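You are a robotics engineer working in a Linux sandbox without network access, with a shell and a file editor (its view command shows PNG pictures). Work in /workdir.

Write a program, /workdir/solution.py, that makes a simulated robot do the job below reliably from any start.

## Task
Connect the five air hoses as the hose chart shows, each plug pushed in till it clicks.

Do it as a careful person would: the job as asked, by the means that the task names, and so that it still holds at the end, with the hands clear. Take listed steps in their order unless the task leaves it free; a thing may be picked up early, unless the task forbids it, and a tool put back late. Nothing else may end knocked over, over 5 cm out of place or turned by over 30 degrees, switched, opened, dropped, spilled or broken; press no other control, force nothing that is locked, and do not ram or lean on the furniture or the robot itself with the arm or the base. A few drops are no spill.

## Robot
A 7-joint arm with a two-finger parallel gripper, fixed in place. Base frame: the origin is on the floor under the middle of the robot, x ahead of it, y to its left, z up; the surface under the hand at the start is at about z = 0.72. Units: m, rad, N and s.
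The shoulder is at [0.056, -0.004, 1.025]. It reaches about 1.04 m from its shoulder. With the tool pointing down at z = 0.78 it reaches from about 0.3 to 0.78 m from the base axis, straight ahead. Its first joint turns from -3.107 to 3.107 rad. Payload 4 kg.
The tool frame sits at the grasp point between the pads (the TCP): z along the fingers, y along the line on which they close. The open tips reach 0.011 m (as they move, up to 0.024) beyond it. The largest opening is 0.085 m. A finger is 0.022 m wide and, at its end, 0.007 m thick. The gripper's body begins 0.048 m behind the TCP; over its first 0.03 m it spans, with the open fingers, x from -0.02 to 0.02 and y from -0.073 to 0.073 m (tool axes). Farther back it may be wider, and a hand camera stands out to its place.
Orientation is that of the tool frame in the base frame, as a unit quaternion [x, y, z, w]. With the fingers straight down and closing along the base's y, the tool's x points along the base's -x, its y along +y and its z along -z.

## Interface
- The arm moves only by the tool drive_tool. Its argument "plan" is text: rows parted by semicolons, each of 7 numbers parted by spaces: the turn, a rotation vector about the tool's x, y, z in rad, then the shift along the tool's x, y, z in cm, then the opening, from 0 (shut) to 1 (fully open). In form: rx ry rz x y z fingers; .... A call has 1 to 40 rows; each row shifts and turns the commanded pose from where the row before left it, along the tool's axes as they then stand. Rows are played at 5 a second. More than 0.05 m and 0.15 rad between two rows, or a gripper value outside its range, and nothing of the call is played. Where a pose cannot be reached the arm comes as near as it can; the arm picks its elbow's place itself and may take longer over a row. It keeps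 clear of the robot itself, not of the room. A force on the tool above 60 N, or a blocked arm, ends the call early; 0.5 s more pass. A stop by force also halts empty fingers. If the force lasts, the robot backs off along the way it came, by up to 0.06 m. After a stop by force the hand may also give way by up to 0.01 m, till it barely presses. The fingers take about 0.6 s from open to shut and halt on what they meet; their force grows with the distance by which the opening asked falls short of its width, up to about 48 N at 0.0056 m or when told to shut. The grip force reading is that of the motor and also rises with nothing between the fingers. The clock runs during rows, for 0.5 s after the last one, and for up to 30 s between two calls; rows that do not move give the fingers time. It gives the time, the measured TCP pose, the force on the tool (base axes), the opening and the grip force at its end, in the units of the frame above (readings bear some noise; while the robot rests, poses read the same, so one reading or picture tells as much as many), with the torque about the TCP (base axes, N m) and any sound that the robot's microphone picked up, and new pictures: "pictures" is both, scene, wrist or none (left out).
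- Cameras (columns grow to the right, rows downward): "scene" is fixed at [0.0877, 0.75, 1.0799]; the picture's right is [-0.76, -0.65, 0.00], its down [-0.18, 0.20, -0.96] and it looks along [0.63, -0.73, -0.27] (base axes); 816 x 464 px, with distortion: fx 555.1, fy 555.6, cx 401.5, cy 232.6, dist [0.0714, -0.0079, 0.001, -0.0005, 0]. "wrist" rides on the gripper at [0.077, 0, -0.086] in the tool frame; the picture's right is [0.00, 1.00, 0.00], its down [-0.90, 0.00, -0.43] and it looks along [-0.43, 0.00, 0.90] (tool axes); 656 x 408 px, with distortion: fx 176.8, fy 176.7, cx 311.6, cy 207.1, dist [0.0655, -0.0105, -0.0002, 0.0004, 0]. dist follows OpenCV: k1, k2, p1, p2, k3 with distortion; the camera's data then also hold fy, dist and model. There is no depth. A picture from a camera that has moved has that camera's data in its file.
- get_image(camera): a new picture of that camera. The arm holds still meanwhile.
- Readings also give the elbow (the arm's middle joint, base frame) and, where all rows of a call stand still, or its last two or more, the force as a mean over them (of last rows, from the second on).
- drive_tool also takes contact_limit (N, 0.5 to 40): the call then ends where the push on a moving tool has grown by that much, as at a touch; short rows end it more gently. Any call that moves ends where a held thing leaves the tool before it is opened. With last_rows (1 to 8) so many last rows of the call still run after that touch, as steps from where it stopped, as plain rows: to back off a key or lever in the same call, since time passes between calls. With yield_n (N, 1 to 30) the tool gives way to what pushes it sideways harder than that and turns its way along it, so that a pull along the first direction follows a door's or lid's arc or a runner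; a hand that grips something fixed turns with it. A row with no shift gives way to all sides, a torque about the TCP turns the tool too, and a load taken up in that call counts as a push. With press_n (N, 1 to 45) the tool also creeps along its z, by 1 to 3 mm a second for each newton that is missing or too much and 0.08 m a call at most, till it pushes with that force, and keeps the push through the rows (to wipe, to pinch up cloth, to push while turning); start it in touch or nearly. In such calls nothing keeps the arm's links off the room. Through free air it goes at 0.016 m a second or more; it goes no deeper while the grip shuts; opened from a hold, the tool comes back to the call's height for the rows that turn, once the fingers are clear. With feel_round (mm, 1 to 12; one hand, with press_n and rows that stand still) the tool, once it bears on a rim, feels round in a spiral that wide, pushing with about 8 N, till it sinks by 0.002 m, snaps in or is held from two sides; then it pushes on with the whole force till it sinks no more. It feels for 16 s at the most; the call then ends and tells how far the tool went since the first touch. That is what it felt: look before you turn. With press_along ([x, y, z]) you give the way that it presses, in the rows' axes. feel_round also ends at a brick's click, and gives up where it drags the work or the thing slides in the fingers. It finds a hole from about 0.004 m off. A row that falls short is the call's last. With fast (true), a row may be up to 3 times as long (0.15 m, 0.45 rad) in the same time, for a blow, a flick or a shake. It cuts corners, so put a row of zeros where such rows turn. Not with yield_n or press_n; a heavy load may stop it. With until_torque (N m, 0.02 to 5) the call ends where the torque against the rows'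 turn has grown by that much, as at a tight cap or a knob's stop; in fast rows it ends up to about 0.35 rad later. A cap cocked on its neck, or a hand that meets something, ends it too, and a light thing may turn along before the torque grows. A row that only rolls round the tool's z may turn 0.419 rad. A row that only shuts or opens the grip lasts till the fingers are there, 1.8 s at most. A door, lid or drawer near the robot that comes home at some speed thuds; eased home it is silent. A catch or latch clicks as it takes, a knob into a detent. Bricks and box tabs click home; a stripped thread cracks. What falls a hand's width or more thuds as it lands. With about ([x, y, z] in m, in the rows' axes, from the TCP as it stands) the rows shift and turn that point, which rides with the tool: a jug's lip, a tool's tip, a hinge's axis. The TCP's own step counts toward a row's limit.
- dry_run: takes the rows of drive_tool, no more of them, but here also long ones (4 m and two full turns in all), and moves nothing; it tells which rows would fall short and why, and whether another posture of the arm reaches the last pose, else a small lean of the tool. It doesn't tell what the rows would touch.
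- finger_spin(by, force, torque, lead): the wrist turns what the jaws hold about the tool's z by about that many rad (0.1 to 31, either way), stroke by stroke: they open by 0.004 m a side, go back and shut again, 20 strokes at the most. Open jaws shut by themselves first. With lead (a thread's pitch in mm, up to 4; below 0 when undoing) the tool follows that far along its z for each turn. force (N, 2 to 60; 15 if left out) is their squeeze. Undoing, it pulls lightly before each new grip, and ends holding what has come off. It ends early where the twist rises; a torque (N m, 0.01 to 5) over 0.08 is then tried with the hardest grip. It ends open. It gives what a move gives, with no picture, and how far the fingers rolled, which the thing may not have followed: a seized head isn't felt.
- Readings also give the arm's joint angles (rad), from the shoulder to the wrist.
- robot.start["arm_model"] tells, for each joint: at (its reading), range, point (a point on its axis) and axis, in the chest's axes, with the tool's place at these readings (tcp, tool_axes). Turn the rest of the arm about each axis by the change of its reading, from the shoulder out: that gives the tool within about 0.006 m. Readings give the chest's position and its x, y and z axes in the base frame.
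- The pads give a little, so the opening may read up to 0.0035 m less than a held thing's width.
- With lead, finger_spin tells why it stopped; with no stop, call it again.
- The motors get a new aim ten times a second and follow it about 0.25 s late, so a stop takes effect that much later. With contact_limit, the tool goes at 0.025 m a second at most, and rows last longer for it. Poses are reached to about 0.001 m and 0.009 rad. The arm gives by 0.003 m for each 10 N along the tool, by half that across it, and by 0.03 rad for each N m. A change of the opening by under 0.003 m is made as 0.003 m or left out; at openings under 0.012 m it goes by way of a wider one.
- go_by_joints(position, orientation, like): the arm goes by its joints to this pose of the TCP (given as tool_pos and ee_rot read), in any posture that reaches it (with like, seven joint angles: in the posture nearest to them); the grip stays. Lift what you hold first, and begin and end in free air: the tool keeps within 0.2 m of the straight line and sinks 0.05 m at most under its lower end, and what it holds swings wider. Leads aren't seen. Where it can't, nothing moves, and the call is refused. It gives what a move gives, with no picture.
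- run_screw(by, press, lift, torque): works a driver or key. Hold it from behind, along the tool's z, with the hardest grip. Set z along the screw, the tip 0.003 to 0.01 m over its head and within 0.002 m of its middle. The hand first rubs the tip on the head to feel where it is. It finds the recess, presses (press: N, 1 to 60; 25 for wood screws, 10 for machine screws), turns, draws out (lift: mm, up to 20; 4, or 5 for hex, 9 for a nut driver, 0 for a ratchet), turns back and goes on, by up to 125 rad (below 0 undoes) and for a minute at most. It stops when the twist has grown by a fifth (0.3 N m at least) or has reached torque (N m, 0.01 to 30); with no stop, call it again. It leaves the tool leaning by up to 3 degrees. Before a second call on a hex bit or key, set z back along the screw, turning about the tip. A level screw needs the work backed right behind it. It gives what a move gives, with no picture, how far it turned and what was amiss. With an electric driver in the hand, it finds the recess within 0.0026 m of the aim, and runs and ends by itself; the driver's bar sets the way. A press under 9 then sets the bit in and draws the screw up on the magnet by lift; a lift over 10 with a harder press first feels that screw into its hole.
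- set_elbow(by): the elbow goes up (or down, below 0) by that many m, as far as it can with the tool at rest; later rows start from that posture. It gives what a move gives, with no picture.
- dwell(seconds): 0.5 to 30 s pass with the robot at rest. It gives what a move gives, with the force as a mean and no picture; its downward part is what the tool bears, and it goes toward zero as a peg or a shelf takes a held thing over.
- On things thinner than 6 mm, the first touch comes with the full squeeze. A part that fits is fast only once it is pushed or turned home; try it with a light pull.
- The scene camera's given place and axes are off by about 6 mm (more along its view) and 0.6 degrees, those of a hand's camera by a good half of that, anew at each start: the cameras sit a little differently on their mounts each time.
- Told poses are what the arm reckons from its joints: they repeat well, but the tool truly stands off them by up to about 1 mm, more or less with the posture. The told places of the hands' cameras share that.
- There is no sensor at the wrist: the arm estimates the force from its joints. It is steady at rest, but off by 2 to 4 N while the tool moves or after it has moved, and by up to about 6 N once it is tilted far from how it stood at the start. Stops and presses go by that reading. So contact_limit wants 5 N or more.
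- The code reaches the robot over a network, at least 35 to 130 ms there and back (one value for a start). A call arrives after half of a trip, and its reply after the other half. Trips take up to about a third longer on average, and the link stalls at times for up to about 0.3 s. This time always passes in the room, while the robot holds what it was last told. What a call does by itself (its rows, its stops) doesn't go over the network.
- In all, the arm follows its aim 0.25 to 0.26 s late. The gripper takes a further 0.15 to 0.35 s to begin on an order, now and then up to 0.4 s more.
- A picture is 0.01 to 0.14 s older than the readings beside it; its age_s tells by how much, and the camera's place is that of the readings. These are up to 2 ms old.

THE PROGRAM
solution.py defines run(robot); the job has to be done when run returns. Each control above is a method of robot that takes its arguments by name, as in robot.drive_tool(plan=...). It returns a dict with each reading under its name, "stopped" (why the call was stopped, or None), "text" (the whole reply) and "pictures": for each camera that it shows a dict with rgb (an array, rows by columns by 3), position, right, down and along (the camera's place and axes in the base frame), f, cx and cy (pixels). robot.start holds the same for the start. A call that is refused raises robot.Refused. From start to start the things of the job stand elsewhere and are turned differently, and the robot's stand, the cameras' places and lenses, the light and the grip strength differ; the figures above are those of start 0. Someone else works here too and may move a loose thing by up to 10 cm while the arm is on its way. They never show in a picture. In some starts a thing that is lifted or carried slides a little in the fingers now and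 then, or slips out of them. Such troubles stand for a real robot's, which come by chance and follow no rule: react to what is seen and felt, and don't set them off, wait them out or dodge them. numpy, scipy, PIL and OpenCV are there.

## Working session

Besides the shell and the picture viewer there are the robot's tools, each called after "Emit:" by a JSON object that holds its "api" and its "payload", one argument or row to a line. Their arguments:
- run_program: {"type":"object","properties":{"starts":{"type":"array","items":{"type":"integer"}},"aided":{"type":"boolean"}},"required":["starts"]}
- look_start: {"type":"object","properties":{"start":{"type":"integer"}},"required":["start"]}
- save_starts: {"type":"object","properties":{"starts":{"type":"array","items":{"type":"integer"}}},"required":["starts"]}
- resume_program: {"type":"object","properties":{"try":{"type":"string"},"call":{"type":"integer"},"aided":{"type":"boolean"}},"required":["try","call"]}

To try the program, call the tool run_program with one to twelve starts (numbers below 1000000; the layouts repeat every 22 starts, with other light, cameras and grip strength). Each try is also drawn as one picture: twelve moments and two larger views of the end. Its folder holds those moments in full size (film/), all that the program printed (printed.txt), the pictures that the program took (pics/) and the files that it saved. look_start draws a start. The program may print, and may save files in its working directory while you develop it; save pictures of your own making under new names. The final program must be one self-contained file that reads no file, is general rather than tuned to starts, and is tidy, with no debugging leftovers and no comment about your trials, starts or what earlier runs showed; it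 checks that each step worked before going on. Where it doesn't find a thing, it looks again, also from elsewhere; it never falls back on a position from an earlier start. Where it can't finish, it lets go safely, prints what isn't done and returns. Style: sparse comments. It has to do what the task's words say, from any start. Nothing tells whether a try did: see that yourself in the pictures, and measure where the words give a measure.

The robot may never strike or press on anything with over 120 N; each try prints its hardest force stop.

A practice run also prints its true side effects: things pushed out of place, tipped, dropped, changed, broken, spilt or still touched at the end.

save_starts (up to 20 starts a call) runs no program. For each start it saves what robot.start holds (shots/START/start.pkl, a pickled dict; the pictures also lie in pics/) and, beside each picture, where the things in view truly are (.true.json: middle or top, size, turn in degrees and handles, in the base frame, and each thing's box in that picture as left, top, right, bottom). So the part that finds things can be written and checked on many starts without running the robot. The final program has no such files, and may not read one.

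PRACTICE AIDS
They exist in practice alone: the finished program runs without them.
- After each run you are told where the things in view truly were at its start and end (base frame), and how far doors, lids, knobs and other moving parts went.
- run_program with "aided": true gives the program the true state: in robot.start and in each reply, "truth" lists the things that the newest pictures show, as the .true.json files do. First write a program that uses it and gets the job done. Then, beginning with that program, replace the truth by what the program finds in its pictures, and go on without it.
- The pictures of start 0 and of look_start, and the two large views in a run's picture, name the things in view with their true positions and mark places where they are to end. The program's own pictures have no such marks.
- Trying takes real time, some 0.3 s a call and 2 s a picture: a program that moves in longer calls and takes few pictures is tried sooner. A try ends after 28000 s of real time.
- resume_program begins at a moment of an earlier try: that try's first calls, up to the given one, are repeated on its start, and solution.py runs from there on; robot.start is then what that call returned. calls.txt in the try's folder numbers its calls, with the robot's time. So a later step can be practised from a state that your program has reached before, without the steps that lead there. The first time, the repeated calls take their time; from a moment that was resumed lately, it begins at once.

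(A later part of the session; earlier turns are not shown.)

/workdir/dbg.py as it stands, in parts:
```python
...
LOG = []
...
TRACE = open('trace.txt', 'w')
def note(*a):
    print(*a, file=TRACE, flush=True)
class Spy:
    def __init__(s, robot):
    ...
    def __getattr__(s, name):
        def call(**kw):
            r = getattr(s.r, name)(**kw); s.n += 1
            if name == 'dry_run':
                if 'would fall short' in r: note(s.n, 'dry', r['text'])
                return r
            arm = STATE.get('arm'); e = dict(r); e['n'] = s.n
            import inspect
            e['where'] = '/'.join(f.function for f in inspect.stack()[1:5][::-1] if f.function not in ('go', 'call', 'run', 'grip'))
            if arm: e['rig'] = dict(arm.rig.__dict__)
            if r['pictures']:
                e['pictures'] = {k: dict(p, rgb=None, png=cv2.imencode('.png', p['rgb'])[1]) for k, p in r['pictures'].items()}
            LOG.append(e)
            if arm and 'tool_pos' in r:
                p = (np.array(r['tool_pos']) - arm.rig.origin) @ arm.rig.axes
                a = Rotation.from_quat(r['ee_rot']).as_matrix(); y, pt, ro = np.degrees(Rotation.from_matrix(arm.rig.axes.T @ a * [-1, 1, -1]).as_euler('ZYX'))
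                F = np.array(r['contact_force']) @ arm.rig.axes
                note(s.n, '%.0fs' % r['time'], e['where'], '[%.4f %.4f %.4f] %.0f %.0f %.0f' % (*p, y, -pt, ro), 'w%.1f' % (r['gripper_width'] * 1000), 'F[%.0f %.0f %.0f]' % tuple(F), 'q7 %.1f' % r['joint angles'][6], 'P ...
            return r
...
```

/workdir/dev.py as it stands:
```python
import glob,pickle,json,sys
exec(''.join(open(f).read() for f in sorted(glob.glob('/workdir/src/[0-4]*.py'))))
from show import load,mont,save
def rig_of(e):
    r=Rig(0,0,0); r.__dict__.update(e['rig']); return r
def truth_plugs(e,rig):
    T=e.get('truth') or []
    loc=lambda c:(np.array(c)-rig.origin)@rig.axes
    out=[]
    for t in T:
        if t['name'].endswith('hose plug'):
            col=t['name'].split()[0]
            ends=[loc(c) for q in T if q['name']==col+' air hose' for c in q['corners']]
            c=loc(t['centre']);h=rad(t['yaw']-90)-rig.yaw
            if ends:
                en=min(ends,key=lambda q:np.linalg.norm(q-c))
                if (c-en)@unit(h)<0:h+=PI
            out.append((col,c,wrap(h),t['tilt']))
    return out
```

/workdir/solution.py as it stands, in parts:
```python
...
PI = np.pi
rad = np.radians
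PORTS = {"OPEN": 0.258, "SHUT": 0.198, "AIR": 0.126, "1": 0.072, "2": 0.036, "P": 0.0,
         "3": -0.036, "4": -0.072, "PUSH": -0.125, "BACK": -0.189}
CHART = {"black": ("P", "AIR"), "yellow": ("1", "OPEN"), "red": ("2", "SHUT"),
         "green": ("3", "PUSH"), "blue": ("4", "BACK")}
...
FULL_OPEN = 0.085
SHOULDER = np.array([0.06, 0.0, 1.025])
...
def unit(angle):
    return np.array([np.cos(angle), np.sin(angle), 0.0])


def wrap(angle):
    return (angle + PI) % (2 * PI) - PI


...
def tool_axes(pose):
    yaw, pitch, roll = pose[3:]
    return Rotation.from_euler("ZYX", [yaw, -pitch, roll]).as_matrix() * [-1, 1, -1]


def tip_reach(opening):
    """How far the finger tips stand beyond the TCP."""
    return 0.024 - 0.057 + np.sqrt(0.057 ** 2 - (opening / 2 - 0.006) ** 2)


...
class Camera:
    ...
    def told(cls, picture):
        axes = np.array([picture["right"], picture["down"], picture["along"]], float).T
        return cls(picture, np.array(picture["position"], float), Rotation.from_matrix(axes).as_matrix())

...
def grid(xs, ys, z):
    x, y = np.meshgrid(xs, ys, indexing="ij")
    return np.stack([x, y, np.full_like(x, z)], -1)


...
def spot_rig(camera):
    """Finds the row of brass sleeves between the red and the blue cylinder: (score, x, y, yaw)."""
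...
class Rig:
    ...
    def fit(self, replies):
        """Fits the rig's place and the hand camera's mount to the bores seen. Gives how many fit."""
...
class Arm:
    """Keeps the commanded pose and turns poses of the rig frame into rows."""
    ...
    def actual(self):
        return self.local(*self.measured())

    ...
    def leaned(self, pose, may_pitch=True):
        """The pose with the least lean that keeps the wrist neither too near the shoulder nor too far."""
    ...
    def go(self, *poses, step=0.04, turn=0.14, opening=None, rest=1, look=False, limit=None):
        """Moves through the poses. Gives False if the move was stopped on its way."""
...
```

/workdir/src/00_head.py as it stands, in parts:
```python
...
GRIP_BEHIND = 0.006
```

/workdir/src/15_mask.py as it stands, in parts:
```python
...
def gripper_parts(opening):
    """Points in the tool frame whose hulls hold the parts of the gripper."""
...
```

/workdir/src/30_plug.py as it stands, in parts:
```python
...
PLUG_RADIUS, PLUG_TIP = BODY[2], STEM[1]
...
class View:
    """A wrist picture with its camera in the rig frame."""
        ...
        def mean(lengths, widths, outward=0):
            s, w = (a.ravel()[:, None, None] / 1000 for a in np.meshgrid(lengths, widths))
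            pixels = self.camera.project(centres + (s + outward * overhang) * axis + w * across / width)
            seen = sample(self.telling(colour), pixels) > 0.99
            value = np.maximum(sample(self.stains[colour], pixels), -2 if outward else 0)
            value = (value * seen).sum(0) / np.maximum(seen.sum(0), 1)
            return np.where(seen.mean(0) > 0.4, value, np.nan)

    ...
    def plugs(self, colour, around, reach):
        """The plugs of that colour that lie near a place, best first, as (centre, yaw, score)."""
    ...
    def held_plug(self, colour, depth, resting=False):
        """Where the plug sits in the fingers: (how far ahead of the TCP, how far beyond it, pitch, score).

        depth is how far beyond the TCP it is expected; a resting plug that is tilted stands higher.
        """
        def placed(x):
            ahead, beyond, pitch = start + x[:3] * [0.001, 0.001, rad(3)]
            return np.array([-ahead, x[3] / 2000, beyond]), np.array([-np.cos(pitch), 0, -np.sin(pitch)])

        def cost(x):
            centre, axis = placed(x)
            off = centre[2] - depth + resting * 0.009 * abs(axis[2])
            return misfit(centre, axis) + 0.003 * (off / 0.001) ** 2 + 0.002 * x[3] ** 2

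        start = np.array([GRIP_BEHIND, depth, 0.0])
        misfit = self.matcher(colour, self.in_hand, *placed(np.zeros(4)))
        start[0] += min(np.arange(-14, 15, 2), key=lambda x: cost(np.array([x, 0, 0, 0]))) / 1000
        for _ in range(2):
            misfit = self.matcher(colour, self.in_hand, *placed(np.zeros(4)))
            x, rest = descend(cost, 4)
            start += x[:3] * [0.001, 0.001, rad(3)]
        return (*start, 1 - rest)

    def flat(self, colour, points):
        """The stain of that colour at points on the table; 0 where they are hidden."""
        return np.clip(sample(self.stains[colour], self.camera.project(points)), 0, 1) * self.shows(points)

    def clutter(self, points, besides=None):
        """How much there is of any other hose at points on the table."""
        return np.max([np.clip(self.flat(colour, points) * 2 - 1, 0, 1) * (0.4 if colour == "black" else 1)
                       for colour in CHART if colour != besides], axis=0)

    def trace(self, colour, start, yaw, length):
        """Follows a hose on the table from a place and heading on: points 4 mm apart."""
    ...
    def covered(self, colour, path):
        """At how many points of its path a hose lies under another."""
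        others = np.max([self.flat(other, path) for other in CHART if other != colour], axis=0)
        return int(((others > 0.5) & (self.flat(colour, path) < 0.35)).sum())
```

View /workdir/v/a.png

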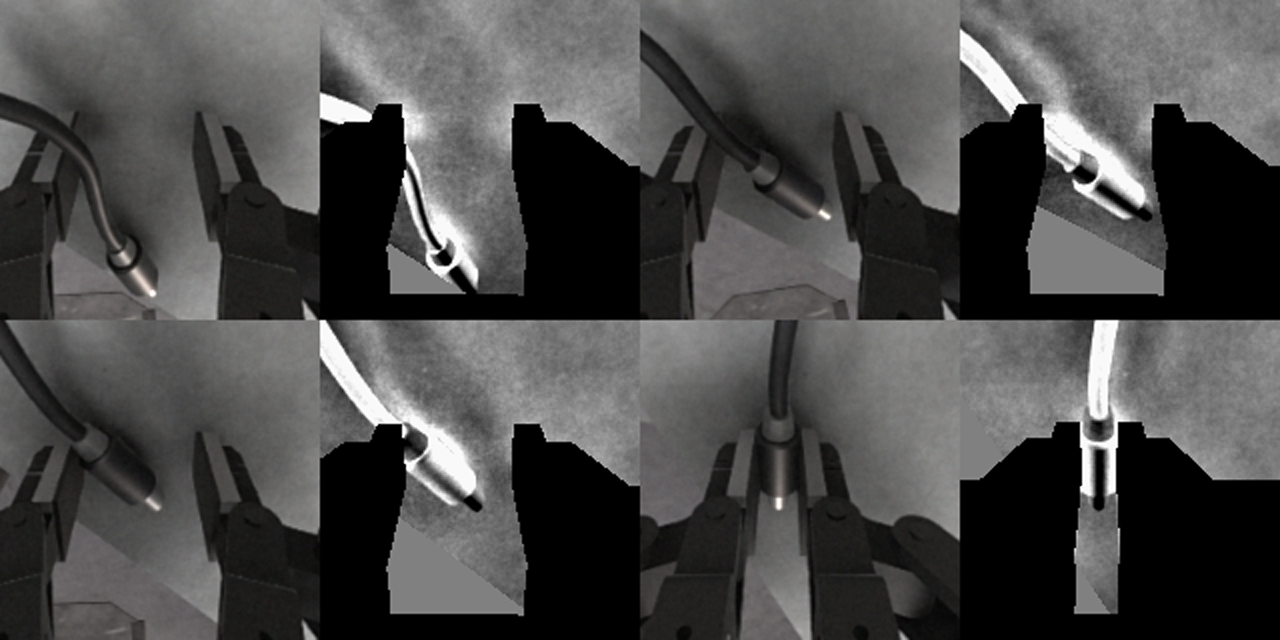

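```bash
cd /workdir && cat > src/50_job.py <<'EOF'


class Mishap(Exception):
    """A step did not work."""


# Couplers, blocks, signs, piston rod and chart: the low and the high corner, with z from the table.
OBSTACLES = np.array([[(0, -0.2, 0.029), (0.025, 0.269, 0.051)], [(0.025, -0.208, 0), (0.1, 0.277, 0.072)],
                      [(0.024, -0.2, 0), (0.07, 0.27, 0.097)], [(0.045, -0.228, 0.03), (0.065, -0.2, 0.05)],
                      [(0.12, -0.22, 0), (0.3, 0.28, 0.4)]])
CAMERA_CASE = np.mgrid[0.035:0.095:5j, -0.045:0.045:7j, -0.12:-0.078:2j].reshape(3, -1).T
SEATED = -0.011
CARRY_HEIGHT = 0.35


def rig_distance(points, table):
    points = (points - [0, 0, table])[..., None, :]
    return np.linalg.norm(np.maximum(np.maximum(OBSTACLES[:, 0] - points, points - OBSTACLES[:, 1]), 0), axis=-1).min()


def on_left(colour):
    return PORTS[CHART[colour][1]] > 0


class Job:
    def __init__(self, robot):
        self.arm = Arm(robot)
        self.joined = set()
        self.failures = dict.fromkeys(CHART, 0)
        self.seat = None

    @property
    def rig(self):
        return self.arm.rig

    @property
    def table(self):
        return self.arm.rig.table

    def move(self, *poses, **options):
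        if not self.arm.go(*poses, **options):
            raise Mishap(self.arm.reply["stopped"] or "a pose is out of reach")

    def look(self, *poses, **options):
        self.move(*poses, look=True, **options)
        return View(self.arm.reply, self.rig)

    def above(self, pose):
        """The way to a pose, over everything that stands on the table."""
        here = self.arm.pose
        height = max(self.table + 0.12, min(here[2], pose[2]))
        return np.r_[here[:2], max(here[2], height), here[3:]], np.r_[pose[:2], max(pose[2], height), pose[3:]], pose

    def strain(self, port, side):
        """How far the last joint would have to go past its half turn at that port."""
        line = self.rig.port(port) - (SHOULDER * [0, 0, 1] - self.rig.origin) @ self.rig.axes
        return np.arctan2(line[1], line[0]) * (1 if side < -PI else -1)

    # Finding the rig

    def spot(self):
        score, x, y, yaw = spot_rig(Camera.told(self.arm.reply["pictures"]["wrist"]))
        note("spot", score)  # dev
        if score > 1.2:
            self.arm.rig = Rig(x, y, yaw)
        return score > 1.2

    def find_rig(self):
        arm = self.arm
        elsewhere = [(0.42 * np.cos(b), 0.42 * np.sin(b), 1.08, b - PI) for b in (0, 0.6, -0.6)]
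        while not self.spot():
            if not elsewhere:
                raise Mishap("the rig was not found")
            self.move(elsewhere.pop(0), look=True)
        flipped = arm.pose[3] < -PI
        self.move((-0.06, 0.03, 1.0, arm.pose[3]), (-0.06, 0.03, 0.92, rad(-335 if flipped else -25)), look=True)
        self.spot()
        self.touch_table(rad(-270 if flipped else -90))
        tour = [(-0.055, 0.22, 0.065, -10), (-0.045, 0.12, 0.11, -20), (-0.06, 0.02, 0.065, -35),
                (-0.09, -0.1, 0.065, -90), (-0.09, 0.15, 0.065, -90), (-0.09, 0.15, 0.065, -270),
                (-0.09, -0.1, 0.065, -270), (-0.06, 0.08, 0.065, -325), (-0.045, -0.03, 0.11, -340),
                (-0.055, -0.15, 0.065, -350)]
        replies = []
        for _ in range(2):
            for u, v, height, yaw in tour[::-1] if arm.pose[3] < -PI else tour:
                arm.go((u, v, self.table + height, rad(yaw)), look=True, opening=FULL_OPEN)
                replies.append(arm.reply)
            count = self.rig.fit(replies)
            note("fit", count, self.table, self.rig.mount.round(4))  # dev
            if count >= 15:
                return
        raise Mishap("the ports were not found")

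    def touch_table(self, yaw):
        view = View(self.arm.reply, self.rig)
        patch = grid(np.arange(-0.02, 0.02, 0.003), np.arange(-0.02, 0.02, 0.003), self.table + 0.003)
        v = min((0.03, -0.02, 0.08), key=lambda v: round(view.clutter(patch + [-0.08, v, 0]).mean(), 1))
        self.move((-0.08, v, self.table + 0.08, yaw), opening=0.015)
        if self.arm.go((-0.08, v, self.table + 0.034, yaw), step=0.005, limit=8):
            self.arm.go((-0.08, v, self.table - 0.02, yaw), step=0.001, limit=6)
        self.rig.table = self.arm.actual[2] - tip_reach(0.015)
        self.move((-0.08, v, self.table + 0.08, yaw))

    # Picking a loose hose up

    def low(self, spot, yaw, opening=2 * PLUG_RADIUS, pitch=None, gap=0.0012):
        """The pose whose finger tips, just off the table, have a plug at that spot between them."""
        pose = self.arm.leaned(np.r_[spot[:2], self.table + 0.025, yaw])
        if pitch is not None:
            pose[4] = pitch
        axes = tool_axes(pose)
        height = gap + np.abs(axes[2]) @ [0.011, opening / 2 + 0.007, tip_reach(opening)]
        pose[:3] = np.r_[spot[:2], self.table + PLUG_RADIUS] + axes[:, 2] * (height - PLUG_RADIUS) / axes[2, 2]
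        return pose

    def clearance(self, pose, opening):
        points = np.concatenate([*gripper_parts(opening), CAMERA_CASE])
        return rig_distance(pose[:3] + points @ tool_axes(pose).T, self.table)

    def choose_grip(self, view, colour, centre, yaw):
        """The best way to take a lying plug: (cost, pose, opening)."""
        yaw = wrap(yaw + PI) - PI
        finger = np.array([(x, side, z) for x in np.linspace(-0.012, 0.012, 7) for side in (-1, 1) for z in (0, 0.004, 0.008)])
        options = []
        for pitch, ahead in ((None, 0), (None, 0.004), (-20, 0), (-30, 0.003), (-42, 0.005)):
            for opening in (0.03, 0.022):
                for twist in (0, -12, 12) if opening > 0.025 else (0,):
                    spot = centre + (ahead - GRIP_BEHIND) * unit(yaw)
                    pose = self.low(spot, yaw + rad(twist), pitch=pitch and rad(pitch))
                    if self.clearance(pose, opening) > 0.003:
                        prints = (spot - [0, 0, 0.004] + finger[:, :1] * unit(pose[3])
                                  + finger[:, 1:2] * (opening / 2 + finger[:, 2:] - 0.002) * unit(pose[3] + PI / 2))
                        cost = (6 * view.clutter(prints, colour).mean() + 3 * abs(pose[4]) + 50 * ahead
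                                + abs(twist) / 60 + 0.25 * (opening < 0.025))
                        options.append((cost, pose, opening))
        return min(options, key=lambda option: option[0], default=None)

    def loose_plug(self, view, colour, around, reach):
        """The plug of that colour that is best to take: (centre, yaw) or None."""
        found = [(centre, yaw, score) for centre, yaw, score in view.plugs(colour, around, reach)
                 if score > (0.42 if colour == "black" else 0.65) and centre[0] < (0.08 if colour == "black" else 0.2)]
        note("  plugs", colour, [(c[:2].round(3).tolist(), round(np.degrees(y)), round(float(s), 2)) for c, y, s in found])  # dev
        best = max(found, key=lambda p: p[2] - 2 * max(p[0][0], 0) - 0.1 * np.cos(p[1]), default=None)
        return best and best[:2]

    def next_hose(self, colours):
        """Looks over the table for the hose that is best to take next: (colour, centre, yaw, path)."""
        own = 0.36 if on_left(colours[0]) else -0.29
        alike = [colour for colour in colours if on_left(colour) == on_left(colours[0])]
        for u, v in ((0, own), (0, own * 0.45), (0, own * 1.35), (0.08, own), (0, -own * 0.2), (0, -own)):
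            high = self.look(*self.above((-0.02, v, self.table + 0.26, -PI)), opening=FULL_OPEN)
            near = self.look((u - 0.09, v, self.table + 0.15, -PI))
            options = []
            for rank, colour in enumerate(alike):
                plug = self.loose_plug(near, colour, (u - 0.06, v), 0.17)
                grip = plug and self.choose_grip(near, colour, *plug)
                if grip:
                    centre, yaw = plug
                    path = high.trace(colour, centre - 0.028 * unit(yaw), yaw + PI, 0.23)
                    in_front = -0.215 < centre[1] < 0.285
                    cost = (0.6 * rank + 0.4 * high.covered(colour, path) + grip[0] - 1.5 * in_front
                            + 1.5 * self.failures[colour])
                    note("  cost", colour, round(cost, 2), "covered", high.covered(colour, path), "grip", round(grip[0], 2))  # dev
                    options.append((cost, colour, centre, yaw, path))
            if options:
                return min(options, key=lambda option: option[0])[1:]
        self.failures[colours[0]] += 2
        raise Mishap(f"the {colours[0]} hose was not found")

    def holds_plug(self):
        return 0.0125 < self.arm.reply["gripper_width"] < 0.0165

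    def feel_seat(self, colour):
        """Notes how the plug that rests on the table sits in the closed fingers."""
        pose = self.arm.actual
        depth = (self.table + PLUG_RADIUS - pose[2]) / tool_axes(pose)[2, 2]
        ahead, beyond, pitch, score = View(self.arm.reply, self.rig).held_plug(colour, depth, resting=True)
        note("  seat", colour, "%.4f %.4f %.1f %.2f" % (ahead, beyond, np.degrees(pitch), score))  # dev
        self.seat = np.array([ahead, beyond, pitch] if score > 0.3 else [GRIP_BEHIND, depth, -pose[4]])

    def centre_grip(self, colour):
        """Shifts the fingers along the resting plug till its front stands out far enough."""
        for _ in range(4):
            self.feel_seat(colour)
            if 0.0035 < self.seat[0] < 0.0125:
                return
            self.arm.grip(0.02)
            self.move(self.arm.pose + np.r_[(self.seat[0] - 0.007) * unit(self.arm.pose[3]), 0, 0, 0], step=0.005)
            self.arm.grip(0, look=True)
            if not self.holds_plug():
                raise Mishap("the plug got away")
        self.feel_seat(colour)

    def take(self, colour, centre, yaw):
        """Closes the fingers on a lying plug. Gives whether the grip is square."""
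        for _ in range(3):
            yaw = wrap(yaw + PI) - PI
            hover = np.r_[(centre - 0.007 * unit(yaw))[:2], self.table + 0.09, yaw]
            while self.clearance(self.arm.leaned(hover), 0.04) < 0.008:
                hover[2] += 0.01
            view = self.look(*self.above(hover), opening=0.04)
            plug = self.loose_plug(view, colour, centre, 0.025) or self.loose_plug(view, colour, centre, 0.12)
            if not plug:
                raise Mishap("the plug is not where it was")
            moved = np.linalg.norm(plug[0] - centre) > 0.01 or abs(wrap(plug[1] - yaw)) > rad(20)
            centre, yaw = plug
            if not moved:
                break
        grip = self.choose_grip(view, colour, centre, yaw)
        if not grip:
            raise Mishap("there is no room for the fingers")
        _, pose, opening = grip
        self.move(pose + [0, 0, hover[2] - pose[2], 0, 0, 0], pose + [0, 0, 0.025, 0, 0, 0], opening=opening, step=0.02)
        if not self.arm.go(pose, step=0.005, limit=8) and self.arm.actual[2] > pose[2] + 0.002:
            raise Mishap("the fingers met something")
        self.arm.grip(0, look=True)
        if not self.holds_plug():
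            raise Mishap("the fingers missed the plug")
        return abs(pose[4]) < rad(12)

    def drag_out(self, colour):
        """Draws a plug that has too little room round it out onto the open table, and lets it go."""
        pose = self.arm.pose
        v = max(pose[1], 0.32) if pose[1] > 0 else min(pose[1], -0.24)
        goal = np.r_[min(pose[0] - 0.05, -0.09), v, pose[2], -PI, pose[4:]]
        lift = np.array([0, 0, 0.012, 0, 0, 0])
        self.move(pose + lift, goal + lift, goal + 0.1 * lift, step=0.012, turn=0.08)
        self.arm.grip(0.026)
        self.move(goal + 6 * lift)

    def lift(self, colour, path):
        """Takes the held hose off the table, clear of the rig."""
        pose = self.arm.pose
        outward = 1 if pose[1] > 0.035 else -1
        inside = (path[:, 0] > 0.035) & (path[:, 0] < 0.085) & (path[:, 1] > -0.2) & (path[:, 1] < 0.27)
        if inside.sum() > 5:
            tunnel = path[inside][0]
            self.move(pose + [0, 0, 0.012, 0, 0, 0], step=0.01)
            self.move((-0.3, tunnel[1] + outward * 0.05, self.table + 0.04, -PI), step=0.005, turn=0.05, limit=15)
            self.move((-0.22, tunnel[1] + outward * 0.1, self.table + 0.17, -PI), step=0.02)
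            pose = self.arm.pose
        v = max(pose[1], 0.33) if outward > 0 else min(pose[1], -0.27)
        if rig_distance(path + [0, 0, 0.03], self.table) < 0.015 and inside.sum() <= 5:
            self.move((*pose[:2], self.table + 0.04, pose[3]), (pose[0], v, self.table + 0.05, pose[3]), step=0.015)
        self.move((pose[0], v, self.table + 0.2, pose[3]), (-0.04, v, self.table + CARRY_HEIGHT, pose[3]), step=0.03, look=True)

    # Plugging in

    def holding(self, centre, yaw):
        """The pose that puts the held plug level at that place."""
        ahead, beyond, pitch = self.seat
        pose = self.arm.leaned(np.r_[centre + [0, 0, beyond], yaw], may_pitch=False)
        pose[4] = -pitch
        pose[:3] = centre - tool_axes(pose) @ [-ahead, 0, beyond]
        return pose

    def plug_place(self):
        pose = self.arm.actual
        return pose[:3] + tool_axes(pose) @ [-self.seat[0], 0, self.seat[1]]

    def line_up(self, colour, place, side):
        for _ in range(3):
            view = self.look(self.holding(place, side), step=0.015, turn=0.08, rest=2)
            if not self.holds_plug():
                raise Mishap("the plug slipped out")
            *seat, score = view.held_plug(colour, self.seat[1])
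            note("  held", colour, "%.4f %.4f %.1f %.2f" % (seat[0], seat[1], np.degrees(seat[2]), score))  # dev
            change = np.abs(seat - self.seat) / [0.003, 0.002, rad(4)] if score > 0.35 else np.zeros(3)
            if score > 0.35:
                self.seat = np.array(seat)
            if change.max() < 1:
                return

    def enter(self, colour, port, side):
        """Feels the plug's stem into the port's mouth."""
        mouth = self.rig.port(port)
        for dv, dz in ((0, 0), (0, 2.5), (0, -2.5), (2.5, 0), (-2.5, 0), (0, 5), (0, -5)):
            line = mouth + [0, dv / 1000, dz / 1000]
            self.line_up(colour, line + [-0.044, 0, 0], side)
            self.move(self.holding(line + [-PLUG_TIP - 0.005, 0, 0], side), step=0.005)
            self.free_force = self.arm.force
            self.arm.go(self.holding(line + [-0.0165, 0, 0], side), step=0.002, limit=12)
            note("  depth %.4f" % (self.plug_place()[0] + PLUG_TIP))  # dev
            if self.plug_place()[0] + PLUG_TIP > 0.0035:
                return
        raise Mishap(f"the plug does not go into port {port}")

    def push(self):
        """Pushes straight on, step by step, till the plug clicks. Gives whether it did."""
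        arm = self.arm
        start = arm.pose
        for _ in range(20):
            force = arm.force - self.free_force
            if "snap" in arm.heard or -arm.force[0] > 53 or arm.actual[0] > start[0] + 0.014:
                break
            give = np.clip(force[1:] * 0.0002, -0.001, 0.001)
            pose = arm.pose + [0.003 if -force[0] < 42 else 0.002, *give, 0, 0, 0]
            pose[4] = start[4] + rad(0.06) * max(-force[0], 0)
            arm.go(pose, step=0.0015)
        clicked = "snap" in arm.heard
        arm.go(np.r_[arm.actual[0] - 0.0005, start[1:]], step=0.005, look=True)
        return clicked

    def let_go(self):
        self.arm.grip(0.022)
        self.move(self.arm.pose + [-0.003, 0, 0.04, 0, 0, 0], self.arm.pose + [-0.015, 0, 0.085, 0, 0, 0], step=0.02, look=True)

    def insert(self, colour, port, side):
        self.move(self.holding(self.rig.port(port) + [-0.055, 0, 0.03], side), step=0.025, turn=0.1)
        self.enter(colour, port, side)
        clicked = self.push()
        self.let_go()
        note("  INSERT", colour, port, clicked)  # dev
        self.joined.add(port)

    def first_end(self, colours):
        colour, centre, yaw, path = self.next_hose(colours)
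        self.colour = colour
        if not self.take(colour, centre, yaw):
            return self.drag_out(colour)
        self.centre_grip(colour)
        inner, outer = CHART[colour]
        outer_first = 0 if on_left(colour) else -2 * PI
        inner_first = -2 * PI - outer_first
        port = outer if self.strain(inner, outer_first) < max(self.strain(outer, inner_first), rad(10)) else inner
        side = outer_first if self.strain(port, outer_first) < rad(10) else inner_first
        self.lift(colour, path)
        height, v = self.table + CARRY_HEIGHT, self.rig.sides[port]
        self.move((-0.04, self.arm.pose[1], height, (self.arm.pose[3] + side) / 2), (0.0, v, height, side), step=0.03, turn=0.12)
        self.move((-0.085, v, height - 0.08, side), (-0.085, v, self.table + 0.12, side), step=0.03)
        self.insert(colour, port, side)

    # Fetching the end that hangs over the table's edge

    def lane(self, start, end):
        """How far from the ports a plug is best led along the table from one v to another."""
        vs, depth = np.linspace(start, end, 20), 0.135
        for ports in CHART.values():
            if self.joined.issuperset(ports):
                a, b = (PORTS[port] for port in ports)
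                within = np.clip(1 - ((2 * vs - a - b) / (abs(a - b) + 0.02)) ** 2, 0, 1)
                depth = max(depth, 0.065 + (0.11 - 0.19 * abs(a - b)) * np.sqrt(within).max())
        return -min(depth, 0.153)

    def fetch(self, colour, port, sweep):
        """Pinches the hose, swings its free end onto the table and runs the fingers along it to the plug."""
        arm, v = self.arm, self.rig.sides[port]

        def heading(degrees):
            return -PI - sweep * rad(degrees)

        view = self.look(*self.above((-0.17, v, self.table + 0.12, -PI)), opening=0.06)
        across = np.arange(-0.07, 0.07, 0.001)
        stripe = view.flat(colour, grid(np.arange(-0.182, -0.166, 0.002), v + across, self.table + 0.005)).mean(0)
        stripe = ndimage.gaussian_filter(stripe, 2.5) - ndimage.gaussian_filter(stripe, 8)
        note("  stripe", round(stripe.max(), 2), round(across[stripe.argmax()], 3))  # dev
        if stripe.max() < 0.1:
            raise Mishap(f"the {colour} hose does not lie over the table's edge")
        pinch = self.low(np.array([-0.175, v + across[stripe.argmax()]]), -PI, gap=0.0025)
        self.move(pinch + [0, 0, 0.03, 0, 0, 0], opening=0.04, step=0.025)
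        arm.go(pinch, step=0.005, limit=8)
        if not 0.003 < arm.grip(0) < 0.008:
            raise Mishap("the fingers missed the hose")
        u = self.lane(v + sweep * 0.07, v + sweep * 0.21)
        v += sweep * np.sqrt(0.124 ** 2 - (u + 0.035) ** 2)
        self.move((-0.16, pinch[1], self.table + 0.11, -PI), (u, v - sweep * 0.015, self.table + 0.1, heading(100)), step=0.02)
        self.move(self.low(np.array([u, v]), heading(100), gap=0.002) + [0, 0, 0.012, 0, 0, 0], step=0.015)
        arm.go(self.low(np.array([u, v]), heading(95), gap=0.0015), step=0.004, limit=8, look=True)
        if arm.reply["gripper_width"] < 0.003:
            raise Mishap("the hose slipped out")
        arm.grip(0.016)
        self.move(self.low(np.array([u, v + sweep * 0.03]), heading(80), gap=0.0015), step=0.008)
        for run in (0.1, 0.12, 0.14, 0.16):
            caged = [self.low(np.array([u + 0.006, v + sweep * s]), heading(52), 0.046, gap=0.002)
                     for s in (max(run - 0.05, 0.05) if run < 0.11 else run - 0.02, run)]
            self.move(*caged, opening=0.046, step=0.008, turn=0.1, look=True)
            self.move(self.low(np.array([u, v + sweep * run]), heading(78)), opening=0.03, step=0.004)
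            arm.grip(0, look=True)
            if self.holds_plug():
                return self.centre_grip(colour)
            if arm.reply["gripper_width"] < 0.003:
                break
        raise Mishap("the plug got away")

    def second_end(self, colour):
        self.colour = colour
        first, second = sorted(CHART[colour], key=lambda port: port not in self.joined)
        sweep = np.sign(PORTS[second] - PORTS[first])
        side = -PI - sweep * PI
        self.fetch(colour, first, sweep)
        pose = self.arm.pose
        self.move((*pose[:2], self.table + 0.09, pose[3]),
                  (-0.075, self.rig.sides[second] + sweep * 0.03, self.table + 0.1, side + sweep * rad(30)), step=0.02, turn=0.1)
        self.insert(colour, second, side)

    # The whole job

    def recover(self):
        self.arm.grip(0.024)
        self.arm.go(self.arm.pose + [0, 0, 0.08, 0, 0, 0], step=0.02)

    def connect_all(self):
        for _ in range(30):
            left = [colour for colour in ("yellow", "red", "black", "blue", "green")
                    if not self.joined.issuperset(CHART[colour]) and self.failures[colour] < 4]
            begun = [colour for colour in left if self.joined.intersection(CHART[colour])]
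            if not left:
                return
            self.colour = None
            try:
                self.second_end(begun[0]) if begun else self.first_end(left)
            except Mishap as mishap:
                note("  MISHAP", self.colour, mishap)  # dev
                if self.colour:
                    self.failures[self.colour] += 1
                self.recover()


def run(robot):
    job = Job(robot)
    job.find_rig()
    job.connect_all()
    for v in (0.19, 0.04, -0.12):
        job.look(*job.above((-0.06, v, job.table + 0.13, -PI)), opening=FULL_OPEN)
    job.move((-0.1, 0.03, job.table + 0.28, -PI), look=True)
EOF
sed -i 's/start\[0\] += min(np.arange(-14, 15, 2)/start[0] += min(np.arange(-20, 21, 2)/' src/30_plug.py
python3 - <<'EOF'
s=open('/workdir/dbg.py').read()
s=s.replace("inspect.stack()[1:5][::-1] if f.function not in ('go', 'call', 'run', 'grip'))","inspect.stack(0)[1:7][::-1] if f.function not in ('go', 'call', 'run', 'grip', 'move', 'look', 'connect_all', 'first_end', 'second_end', '<module>', 'main'))")
s=s.replace("def note(*a):\n    print(*a, file=TRACE, flush=True)","def note(*a):\n    print(*a, file=TRACE, flush=True)\n    if 'MISHAP' in str(a[0]) or 'INSERT' in str(a[0]) and not a[-1]: print(LOG[-1]['n'], *[str(x)[:70] for x in a])")
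open('/workdir/dbg.py','w').write(s)
EOF
cat > build.sh <<'EOF'
cd /workdir; cat src/[0-9]*.py dbg.py > solution.py; python3 -m pyflakes solution.py 2>/dev/null | head; python3 -c "import ast;ast.parse(open('solution.py').read())"
EOF
sh build.sh; sed -i "s#src/\[0-4\]\*.py#src/[0-9]*.py#" dev.py; echo "def note(*a): pass" >> dev.py; python3 -c "
from dev import *
print('ok')"
```

```text
ok
```

Emit:
{"api": "run_program", "payload": {
  "starts": [14,0],
  "aided": true
}}

```text
start 14: the program ran to its end; ended at 753 s after 332 calls; force stops 0; side effects: none; picture: runs/010_start14/film.png
truly, at the start (base frame, m): black air hose middle [0.069, 0.741, 0.724]; black hose plug middle [-0.033, 0.647, 0.727], turned -47.0 degrees; black hose plug middle [0.169, 0.836, 0.727], turned 133.0 degrees; yellow air hose middle [0.174, 0.685, 0.724]; yellow hose plug middle [0.081, 0.569, 0.727], turned -39.0 degrees; yellow hose plug middle [0.267, 0.801, 0.727], turned 141.0 degrees; red air hose middle [0.11, 0.704, 0.724]; red hose plug middle [0.007, 0.598, 0.727], turned -44.0 degrees; red hose plug middle [0.214, 0.811, 0.727], turned 136.0 degrees; green air hose middle [0.576, 0.296, 0.724]; green hose plug middle [0.472, 0.204, 0.727], turned -49.0 degrees; green hose plug middle [0.68, 0.388, 0.727], turned 131.0 degrees; blue air hose middle [0.546, 0.204, 0.724]; blue hose plug middle [0.457, 0.097, 0.727], turned -40.0 degrees; blue hose plug middle [0.633, 0.311, 0.727], turned 140.0 degrees; hose chart middle [0.493, 0.578, 0.853], turned -37.0 degrees
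truly, at the end (base frame, m): black air hose middle [0.241, 0.395, 0.76]; black hose plug middle [0.251, 0.488, 0.76], turned 136.0 degrees; black hose plug middle [0.34, 0.399, 0.76], turned 135.0 degrees; yellow air hose middle [0.04, 0.463, 0.704]; yellow hose plug middle [0.137, 0.562, 0.728], turned -56.0 degrees; yellow hose plug middle [-0.027, 0.4, 0.604], turned -163.0 degrees; red air hose middle [0.203, 0.434, 0.754]; red hose plug middle [0.2, 0.539, 0.76], turned 136.0 degrees; red hose plug middle [0.314, 0.425, 0.76], turned 134.0 degrees; green air hose middle [0.336, 0.292, 0.755]; green hose plug middle [0.425, 0.308, 0.76], turned 135.0 degrees; green hose plug middle [0.365, 0.374, 0.76], turned 135.0 degrees; blue air hose middle [0.372, 0.181, 0.737]; blue hose plug middle [0.473, 0.266, 0.76], turned 134.0 degrees; blue hose plug middle [0.294, 0.142, 0.651], turned -80.0 degrees; hose chart middle [0.493, 0.578, 0.853], turned -37.0 degrees
truly, parts that move: card tray right inner wall turns from 90 (shut) to 0 (open) degrees: 0 at the start, 0 to 0 on the way, 0 at the end
46   MISHAP yellow the plug does not go into port OPEN
51   MISHAP yellow a pose is out of reach
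179   MISHAP yellow a pose is out of reach
184   MISHAP yellow a pose is out of reach
237   MISHAP blue a pose is out of reach
240   MISHAP blue a pose is out of reach
243   MISHAP blue a pose is out of reach
246   MISHAP blue the blue hose does not lie over the table's edge
286   INSERT green PUSH False

start 0: the program ran to its end; ended at 954 s after 440 calls; force stops 0; side effects: none; picture: runs/010_start0/film.png
truly, at the start (base frame, m): black air hose middle [0.699, 0.413, 0.724]; black hose plug middle [0.561, 0.422, 0.727], turned -93.0 degrees; black hose plug middle [0.837, 0.407, 0.727], turned 87.0 degrees; yellow air hose middle [0.715, 0.296, 0.724]; yellow hose plug middle [0.57, 0.265, 0.727], turned -79.0 degrees; yellow hose plug middle [0.861, 0.324, 0.727], turned 101.0 degrees; red air hose middle [0.646, 0.358, 0.724]; red hose plug middle [0.497, 0.352, 0.727], turned -88.0 degrees; red hose plug middle [0.794, 0.365, 0.727], turned 92.0 degrees; green air hose middle [0.746, -0.281, 0.724]; green hose plug middle [0.613, -0.243, 0.727], turned -106.0 degrees; blue air hose middle [0.614, -0.312, 0.726]; blue hose plug middle [0.49, -0.373, 0.728], turned -65.0 degrees
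truly, at the end (base frame, m): black air hose middle [0.524, 0.115, 0.751]; black hose plug middle [0.622, 0.118, 0.76], turned 90.0 degrees; black hose plug middle [0.579, 0.111, 0.73], turned -88.0 degrees; yellow air hose middle [0.555, 0.154, 0.756]; yellow hose plug middle [0.622, 0.249, 0.76], turned -87.0 degrees; yellow hose plug middle [0.622, 0.064, 0.76], turned -92.0 degrees; red air hose middle [0.524, 0.139, 0.745]; red hose plug middle [0.622, 0.19, 0.76], turned 90.0 degrees; red hose plug middle [0.553, 0.025, 0.728], turned 44.0 degrees; green air hose middle [0.544, -0.082, 0.757]; green hose plug middle [0.618, -0.133, 0.76], turned 90.0 degrees; green hose plug middle [0.622, -0.044, 0.76], turned 90.0 degrees; blue air hose middle [0.493, -0.175, 0.738]; blue hose plug middle [0.622, -0.197, 0.76], turned 90.0 degrees; blue hose plug middle [0.406, -0.124, 0.661], turned -148.0 degrees; hose chart middle [0.902, 0.034, 0.853], turned -97.0 degrees
truly, parts that move: card tray right inner wall turns from 90 (shut) to 0 (open) degrees: 0 at the start, 0 to 0 on the way, 0 at the end; card tray right wall top turns from 90 (shut) to 0 (open) degrees: 0 at the start, 0 to 0 on the way, 0 at the end; card tray right outer wall turns from 90 (shut) to 0 (open) degrees: 0 at the start, 0 to 0 on the way, 0 at the end; card tray right front ear turns from 90 (shut) to 0 (open) degrees: 0 at the start, 0 to 0 on the way, 0 at the end
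47   MISHAP yellow the plug does not go into port OPEN
180   MISHAP red the plug does not go into port 2
183   MISHAP red the red hose does not lie over the table's edge
186   MISHAP red the red hose does not lie over the table's edge
189   MISHAP red the red hose does not lie over the table's edge
260   MISHAP black the plug does not go into port P
288   MISHAP black a pose is out of reach
291   MISHAP black a pose is out of reach
305   MISHAP black the plug got away
352   MISHAP blue the plug got away
355   MISHAP blue the blue hose does not lie over the table's edge
358   MISHAP blue the blue hose does not lie over the table's edge
361   MISHAP blue the blue hose does not lie over the table's edge
408   INSERT green PUSH False
```

```bash
cd /workdir && cat > tr.sh <<'EOF'
#!/bin/bash
# tr.sh run.start from to
r=${1%.*}; s=${1#*.}
awk -v a=$2 -v b=$3 '/^[0-9]/{n=$1} n>=a && n<=b' /workdir/runs/$(printf %03d $r)_start$s/trace.txt | cut -c1-${4:-130} | sed 's/insert\///; s/ PIC/ P/; s/ q7 / q/; s/-0 /0 /g'
EOF
chmod +x tr.sh; ./tr.sh 10.14 0 52; grep -h dry runs/010*/trace.txt | head -3
```

```text
spot 2.8871960639953613
1 2s find_rig [-0.0604 0.0297 0.9197] -25 0 0 w85.2 F[0 -1 0] q2.4 P
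spot 2.631699323654175
2 6s find_rig/touch_table [-0.0801 0.0300 0.8001] -90 0 0 w14.4 F[1 -1 0] q1.5 
3 9s find_rig/touch_table [-0.0808 0.0293 0.7540] -90 0 0 w14.4 F[0 -1 -0] q1.5 
4 12s find_rig/touch_table [-0.0798 0.0297 0.7444] -90 0 0 w14.4 F[1 0 1] q1.6  stopped in row 13: the force on the tool chang
5 13s find_rig/touch_table [-0.0811 0.0299 0.8003] -90 0 0 w14.4 F[0 -1 -1] q1.5 
6 16s _run_code/find_rig [-0.0554 0.2197 0.7847] -10 0 0 w85.2 F[0 -1 -1] q2.3 P
7 17s _run_code/find_rig [-0.0455 0.1192 0.8304] -20 0 0 w85.2 F[0 0 -1] q2.3 P
8 19s _run_code/find_rig [-0.0609 0.0193 0.7850] -35 0 0 w85.2 F[0 0 -0] q2.3 P
9 21s _run_code/find_rig [-0.0906 -0.1004 0.7855] -90 0 0 w85.2 F[0 0 -0] q1.8 P
10 23s _run_code/find_rig [-0.0908 0.1497 0.7852] -90 0 0 w85.2 F[0 -2 -1] q1.3 P
11 29s _run_code/find_rig [-0.0905 0.1497 0.7846] 90 0 0 w85.2 F[0 0 0] q-1.3 P
12 31s _run_code/find_rig [-0.0914 -0.1002 0.7857] 90 0 0 w85.2 F[0 0 1] q-0.6 P
13 33s _run_code/find_rig [-0.0606 0.0800 0.7852] 35 0 0 w85.2 F[1 0 -1] q-2.0 P
14 35s _run_code/find_rig [-0.0456 -0.0302 0.8308] 20 0 0 w85.2 F[1 0 -0] q-2.0 P
15 36s _run_code/find_rig [-0.0561 -0.1506 0.7859] 10 0 0 w85.2 F[0 -1 0] q-1.9 P
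fit 34 0.7204197402603322 [ 0.0021  0.0012  0.0015 -0.0041  0.001  -0.0015]
16 44s next_hose [-0.0204 0.3598 0.9805] 180 0 0 w85.2 F[2 -1 -0] q-0.6 P
17 46s next_hose [-0.0904 0.3599 0.8708] -180 0 0 w85.2 F[0 -1 -1] q-0.5 P
  plugs yellow [([-0.072, 0.303], -173, 0.98)]
  cost yellow 0.02 covered 0 grip 0.02
  plugs red [([-0.104, 0.375], -179, 0.97)]
  cost red 0.65 covered 0 grip 0.05
  plugs black [([-0.098, 0.438], 179, 0.64)]
  cost black 1.2 covered 0 grip 0.0
18 50s take [-0.0661 0.3041 0.8107] -174 0 0 w40.8 F[0 -1 -1] q-0.3 P
  plugs yellow [([-0.072, 0.303], -174, 0.97)]
19 53s take [-0.0659 0.3034 0.7711] -174 0 0 w30.0 F[-1 0 0] q-0.3 
20 55s take [-0.0668 0.3032 0.7453] -174 0 0 w30.0 F[0 0 0] q-0.2 
21 57s take [-0.0667 0.3033 0.7456] -174 0 0 w14.8 F[0 -1 0] q-0.2 P
  seat yellow 0.0060 0.0182 -1.3 0.93
22 60s lift [-0.0406 0.3300 1.0704] -174 0 0 w14.8 F[1 0 0] q-0.5 P
23 66s  [-0.0009 0.2575 1.0712] 0 0 0 w15.2 F[0 1 0] q2.6 
24 69s  [-0.0857 0.2573 0.8402] 0 0 0 w14.8 F[0 -2 -1] q2.5 
25 70s insert [-0.0622 0.2572 0.8084] 0 1 0 w14.8 F[0 0 -1] q2.5 
26 72s enter/line_up [-0.0511 0.2573 0.7787] 0 1 0 w14.8 F[0 -1 -1] q2.5 P
  held yellow 0.0066 0.0185 1.0 0.93
27 74s enter [-0.0355 0.2576 0.7793] 0 -1 0 w14.8 F[1 0 0] q2.6 
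28 76s enter [-0.0265 0.2583 0.7792] 0 -1 0 w14.8 F[-5 -1 0] q2.6 
  depth 0.0032
29 77s enter/line_up [-0.0511 0.2576 0.7815] 0 -1 0 w14.8 F[1 -1 -1] q2.6 P
  held yellow 0.0066 0.0185 0.4 0.93
30 79s enter [-0.0357 0.2568 0.7812] 0 0 0 w14.8 F[0 0 1] q2.6 
31 81s enter [-0.0268 0.2581 0.7790] 0 -1 0 w14.8 F[-3 1 -3] q2.6 
  depth 0.0031
32 83s enter/line_up [-0.0510 0.2572 0.7761] 0 0 0 w14.8 F[1 0 -1] q2.6 P
  held yellow 0.0067 0.0187 1.2 0.94
33 84s enter [-0.0355 0.2576 0.7758] 0 -1 0 w14.8 F[-1 0 -1] q2.6 
34 86s enter [-0.0288 0.2582 0.7758] 0 -2 0 w14.8 F[-9 -2 2] q2.6 
  depth 0.0009
35 88s enter/line_up [-0.0512 0.2595 0.7788] 0 -1 0 w14.8 F[1 -1 -1] q2.6 P
  held yellow 0.0069 0.0188 0.9 0.92
36 90s enter [-0.0361 0.2597 0.7785] 0 -1 0 w14.8 F[-1 0 -1] q2.6 
37 92s enter [-0.0276 0.2591 0.7787] 0 -1 0 w14.8 F[-7 -2 3] q2.6 
  depth 0.0023
38 93s enter/line_up [-0.0514 0.2547 0.7786] 0 -1 0 w14.8 F[1 0 -1] q2.6 P
  held yellow 0.0070 0.0189 0.8 0.94
39 95s enter [-0.0363 0.2550 0.7787] 0 -1 0 w14.8 F[-1 0 -0] q2.6 
40 97s enter [-0.0290 0.2553 0.7780] 0 -1 0 w14.8 F[-7 0 -0] q2.6 
  depth 0.0010
41 99s enter/line_up [-0.0516 0.2572 0.7841] 0 -1 0 w14.8 F[1 0 -1] q2.6 P
  held yellow 0.0069 0.0189 1.3 0.94
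42 100s enter [-0.0360 0.2572 0.7837] 0 -1 0 w14.8 F[-1 -1 -0] q2.6 
43 103s enter [-0.0287 0.2576 0.7834] 0 -2 0 w14.8 F[-7 -1 1] q2.6 
  depth 0.0010
44 104s enter/line_up [-0.0518 0.2570 0.7737] 0 -1 0 w14.8 F[1 0 -1] q2.6 P
  held yellow 0.0068 0.0189 0.4 0.94
45 106s enter [-0.0367 0.2571 0.7740] 0 0 0 w14.8 F[0 0 -2] q2.6 
46 108s enter [-0.0293 0.2574 0.7729] 0 -1 0 w14.8 F[-8 -2 1] q2.6 
  depth 0.0008
  MISHAP yellow the plug does not go into port OPEN
47 110s recover [-0.0293 0.2570 0.7727] 0 -1 0 w24.0 F[-1 -1 -1] q2.6 
48 112s recover [-0.0244 0.2572 0.8533] 0 -1 0 w24.0 F[0 0 -1] q2.6 
49 119s next_hose [-0.0216 0.3598 0.9797] 180 0 0 w85.2 F[2 -1 1] q-0.5 P
50 120s next_hose [-0.0921 0.3592 0.8702] 180 0 0 w85.2 F[1 0 -0] q-0.5 P
  plugs yellow [([-0.038, 0.259], 1, 0.97)]
  cost yellow 0.04 covered 0 grip 0.04
  plugs red [([-0.104, 0.376], -178, 0.98)]
  cost red 0.64 covered 0 grip 0.04
  plugs black [([-0.098, 0.438], 179, 0.64)]
  cost black 1.2 covered 0 grip 0.0
51 129s take [-0.0499 0.2646 0.8421] 12 0 0 w40.4 F[0 1 -0] q-3.1 P out of reach, approached as far as the arm can: row 23 (r
  MISHAP yellow a pose is out of reach
52 131s recover [-0.0497 0.2646 0.8422] 12 0 0 w24.4 F[0 1 -0] q-3.1 
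```

```bash
cd /workdir && ./tr.sh 10.14 66 112 | grep -v "cost\|plugs"; ./tr.sh 10.14 234 238 220
```

```text
66 170s enter [-0.0340 0.1982 0.7801] 0 -5 0 w14.8 F[0 0 -0] q2.5 
67 172s enter [-0.0256 0.1982 0.7795] 0 -6 0 w14.8 F[-6 -2 0] q2.5 
  depth 0.0038
68 174s push [-0.0231 0.1983 0.7795] 0 -6 0 w14.8 F[-6 -2 -0] q2.6 
69 175s push [-0.0224 0.1983 0.7797] 0 -6 0 w14.8 F[-10 -2 2] q2.6 
70 177s push [-0.0221 0.1982 0.7793] 0 -6 0 w14.8 F[-13 -1 3] q2.5 
71 178s push [-0.0214 0.1982 0.7795] 0 -6 0 w14.8 F[-16 -1 2] q2.6 
72 180s push [-0.0203 0.1981 0.7795] 0 -6 0 w14.8 F[-21 -3 3] q2.6 
73 181s push [-0.0203 0.1978 0.7794] 0 -6 0 w14.8 F[-24 -2 3] q2.6 
74 183s push [-0.0180 0.1982 0.7792] 0 -6 0 w14.8 F[-25 -2 1] q2.6 
75 184s push [-0.0158 0.1982 0.7794] 0 -6 0 w14.8 F[-27 -3 2] q2.6  heard: snap
76 186s push [-0.0159 0.1983 0.7792] 0 -5 0 w14.8 F[0 0 -2] q2.5 P
77 188s let_go [-0.0155 0.1984 0.7799] 0 -5 0 w22.0 F[0 0 0] q2.5 
78 190s let_go [-0.0305 0.1975 0.8652] 0 -5 0 w22.0 F[1 0 0] q2.5 P
  INSERT red SHUT True
79 197s fetch [-0.1687 0.1987 0.8414] 180 0 0 w60.0 F[1 0 -0] q-0.5 P
  stripe 0.48 0.001
80 199s fetch [-0.1742 0.1992 0.7774] 180 0 0 w40.0 F[2 0 1] q-0.4 
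81 201s fetch [-0.1742 0.1995 0.7472] 180 0 0 w40.0 F[1 0 -0] q-0.4 
82 203s fetch [-0.1742 0.1995 0.7473] 180 0 0 w4.4 F[0 0 0] q-0.4 
83 208s fetch [-0.1341 0.1397 0.8202] -81 0 0 w4.4 F[2 0 -2] q1.0 
84 209s fetch [-0.1341 0.1247 0.7583] -80 0 0 w4.4 F[1 0 1] q1.0 
85 211s fetch [-0.1343 0.1252 0.7463] -85 0 0 w4.4 F[1 0 1] q1.0 P
86 213s fetch [-0.1336 0.1245 0.7462] -85 0 0 w16.4 F[1 1 1] q1.0 
87 215s fetch [-0.1342 0.0947 0.7460] -100 0 0 w16.4 F[2 0 0] q0.8 
88 218s fetch [-0.1283 0.0250 0.7438] -128 0 0 w46.4 F[1 1 0] q0.6 P
89 220s fetch [-0.1334 0.0247 0.7456] -102 0 0 w30.4 F[1 1 1] q0.9 
90 222s fetch [-0.1342 0.0254 0.7453] -102 0 0 w14.8 F[1 0 1] q0.9 P
  seat red 0.0246 0.0185 -0.1 0.47
91 224s fetch/centre_grip [-0.1342 0.0254 0.7453] -102 0 0 w20.0 F[1 0 1] q0.9 
92 226s fetch/centre_grip [-0.1376 0.0077 0.7460] -102 0 0 w20.0 F[1 0 -0] q1.0 
93 228s fetch/centre_grip [-0.1377 0.0076 0.7460] -102 0 0 w14.4 F[1 -1 -0] q1.0 P
  seat red 0.0086 0.0183 0.4 0.97
94 232s  [-0.0742 0.0065 0.8209] -30 0 0 w14.8 F[1 0 -0] q2.0 
95 234s insert [-0.0625 0.0368 0.8097] 0 0 0 w14.8 F[1 0 0] q2.4 
96 236s enter/line_up [-0.0517 0.0362 0.7795] 0 0 0 w14.8 F[1 -1 0] q2.3 P
  held red 0.0084 0.0176 1.5 0.92
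97 238s enter [-0.0354 0.0363 0.7791] 0 -1 0 w14.8 F[2 0 -0] q2.4 
98 240s enter [-0.0271 0.0364 0.7794] 0 -2 0 w14.8 F[-6 -1 4] q2.4 
  depth 0.0043
99 242s push [-0.0253 0.0362 0.7792] 0 -2 0 w14.8 F[-7 -1 2] q2.4 
100 243s push [-0.0248 0.0362 0.7794] 0 -2 0 w14.4 F[-11 -1 2] q2.4 
101 244s push [-0.0238 0.0364 0.7795] 0 -2 0 w14.4 F[-15 -1 3] q2.4 
102 246s push [-0.0232 0.0363 0.7794] 0 -2 0 w14.4 F[-20 -2 3] q2.4 
103 247s push [-0.0226 0.0361 0.7795] 0 -2 0 w14.4 F[-22 -1 4] q2.4 
104 249s push [-0.0224 0.0361 0.7795] 0 -2 0 w14.4 F[-27 -2 4] q2.4 
105 250s push [-0.0183 0.0363 0.7790] 0 -2 0 w14.4 F[-23 -1 1] q2.4  heard: snap
106 252s push [-0.0183 0.0363 0.7789] 0 -2 0 w14.4 F[-1 -2 -0] q2.4 P
107 254s let_go [-0.0183 0.0363 0.7789] 0 -2 0 w22.0 F[1 0 -1] q2.4 
108 256s let_go [-0.0332 0.0360 0.8641] 0 -2 0 w22.0 F[2 0 -0] q2.5 P
  INSERT red 2 True
109 262s next_hose [-0.0186 0.3601 0.9807] 180 0 0 w85.2 F[1 0 0] q-0.7 P
110 264s next_hose [-0.0890 0.3605 0.8713] 180 0 0 w85.2 F[2 0 -0] q-0.8 P
111 268s take [-0.0895 0.4381 0.8114] 179 0 0 w39.6 F[2 0 -1] q-0.9 P
112 271s take [-0.0912 0.4381 0.7711] 179 0 0 w29.6 F[0 0 1] q-0.9 
234 550s fetch/centre_grip [-0.1230 -0.0667 0.7439] 102 0 0 w20.8 F[1 2 4] q-0.9 
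235 552s fetch/centre_grip [-0.1225 -0.0680 0.7444] 102 0 0 w15.2 F[2 0 4] q-0.9 P
  seat blue -0.0210 0.0070 92.0 0.49
236 557s  [-0.0724 -0.0426 0.8181] 30 0 0 w15.2 F[1 -1 -0] q-2.1 
237 560s insert [-0.0548 -0.0567 0.7989] 13 -51 0 w15.2 F[-12 6 22] q-2.9  out of reach, approached as far as the arm can: row 14 (row 14: joint 6 at its end (1 is at the shoulder); s
  MISHAP blue a pose is out of reach
238 562s recover [-0.0551 -0.0572 0.7994] 13 -51 0 w24.4 F[-9 5 22] q-2.9  heard: thud
```

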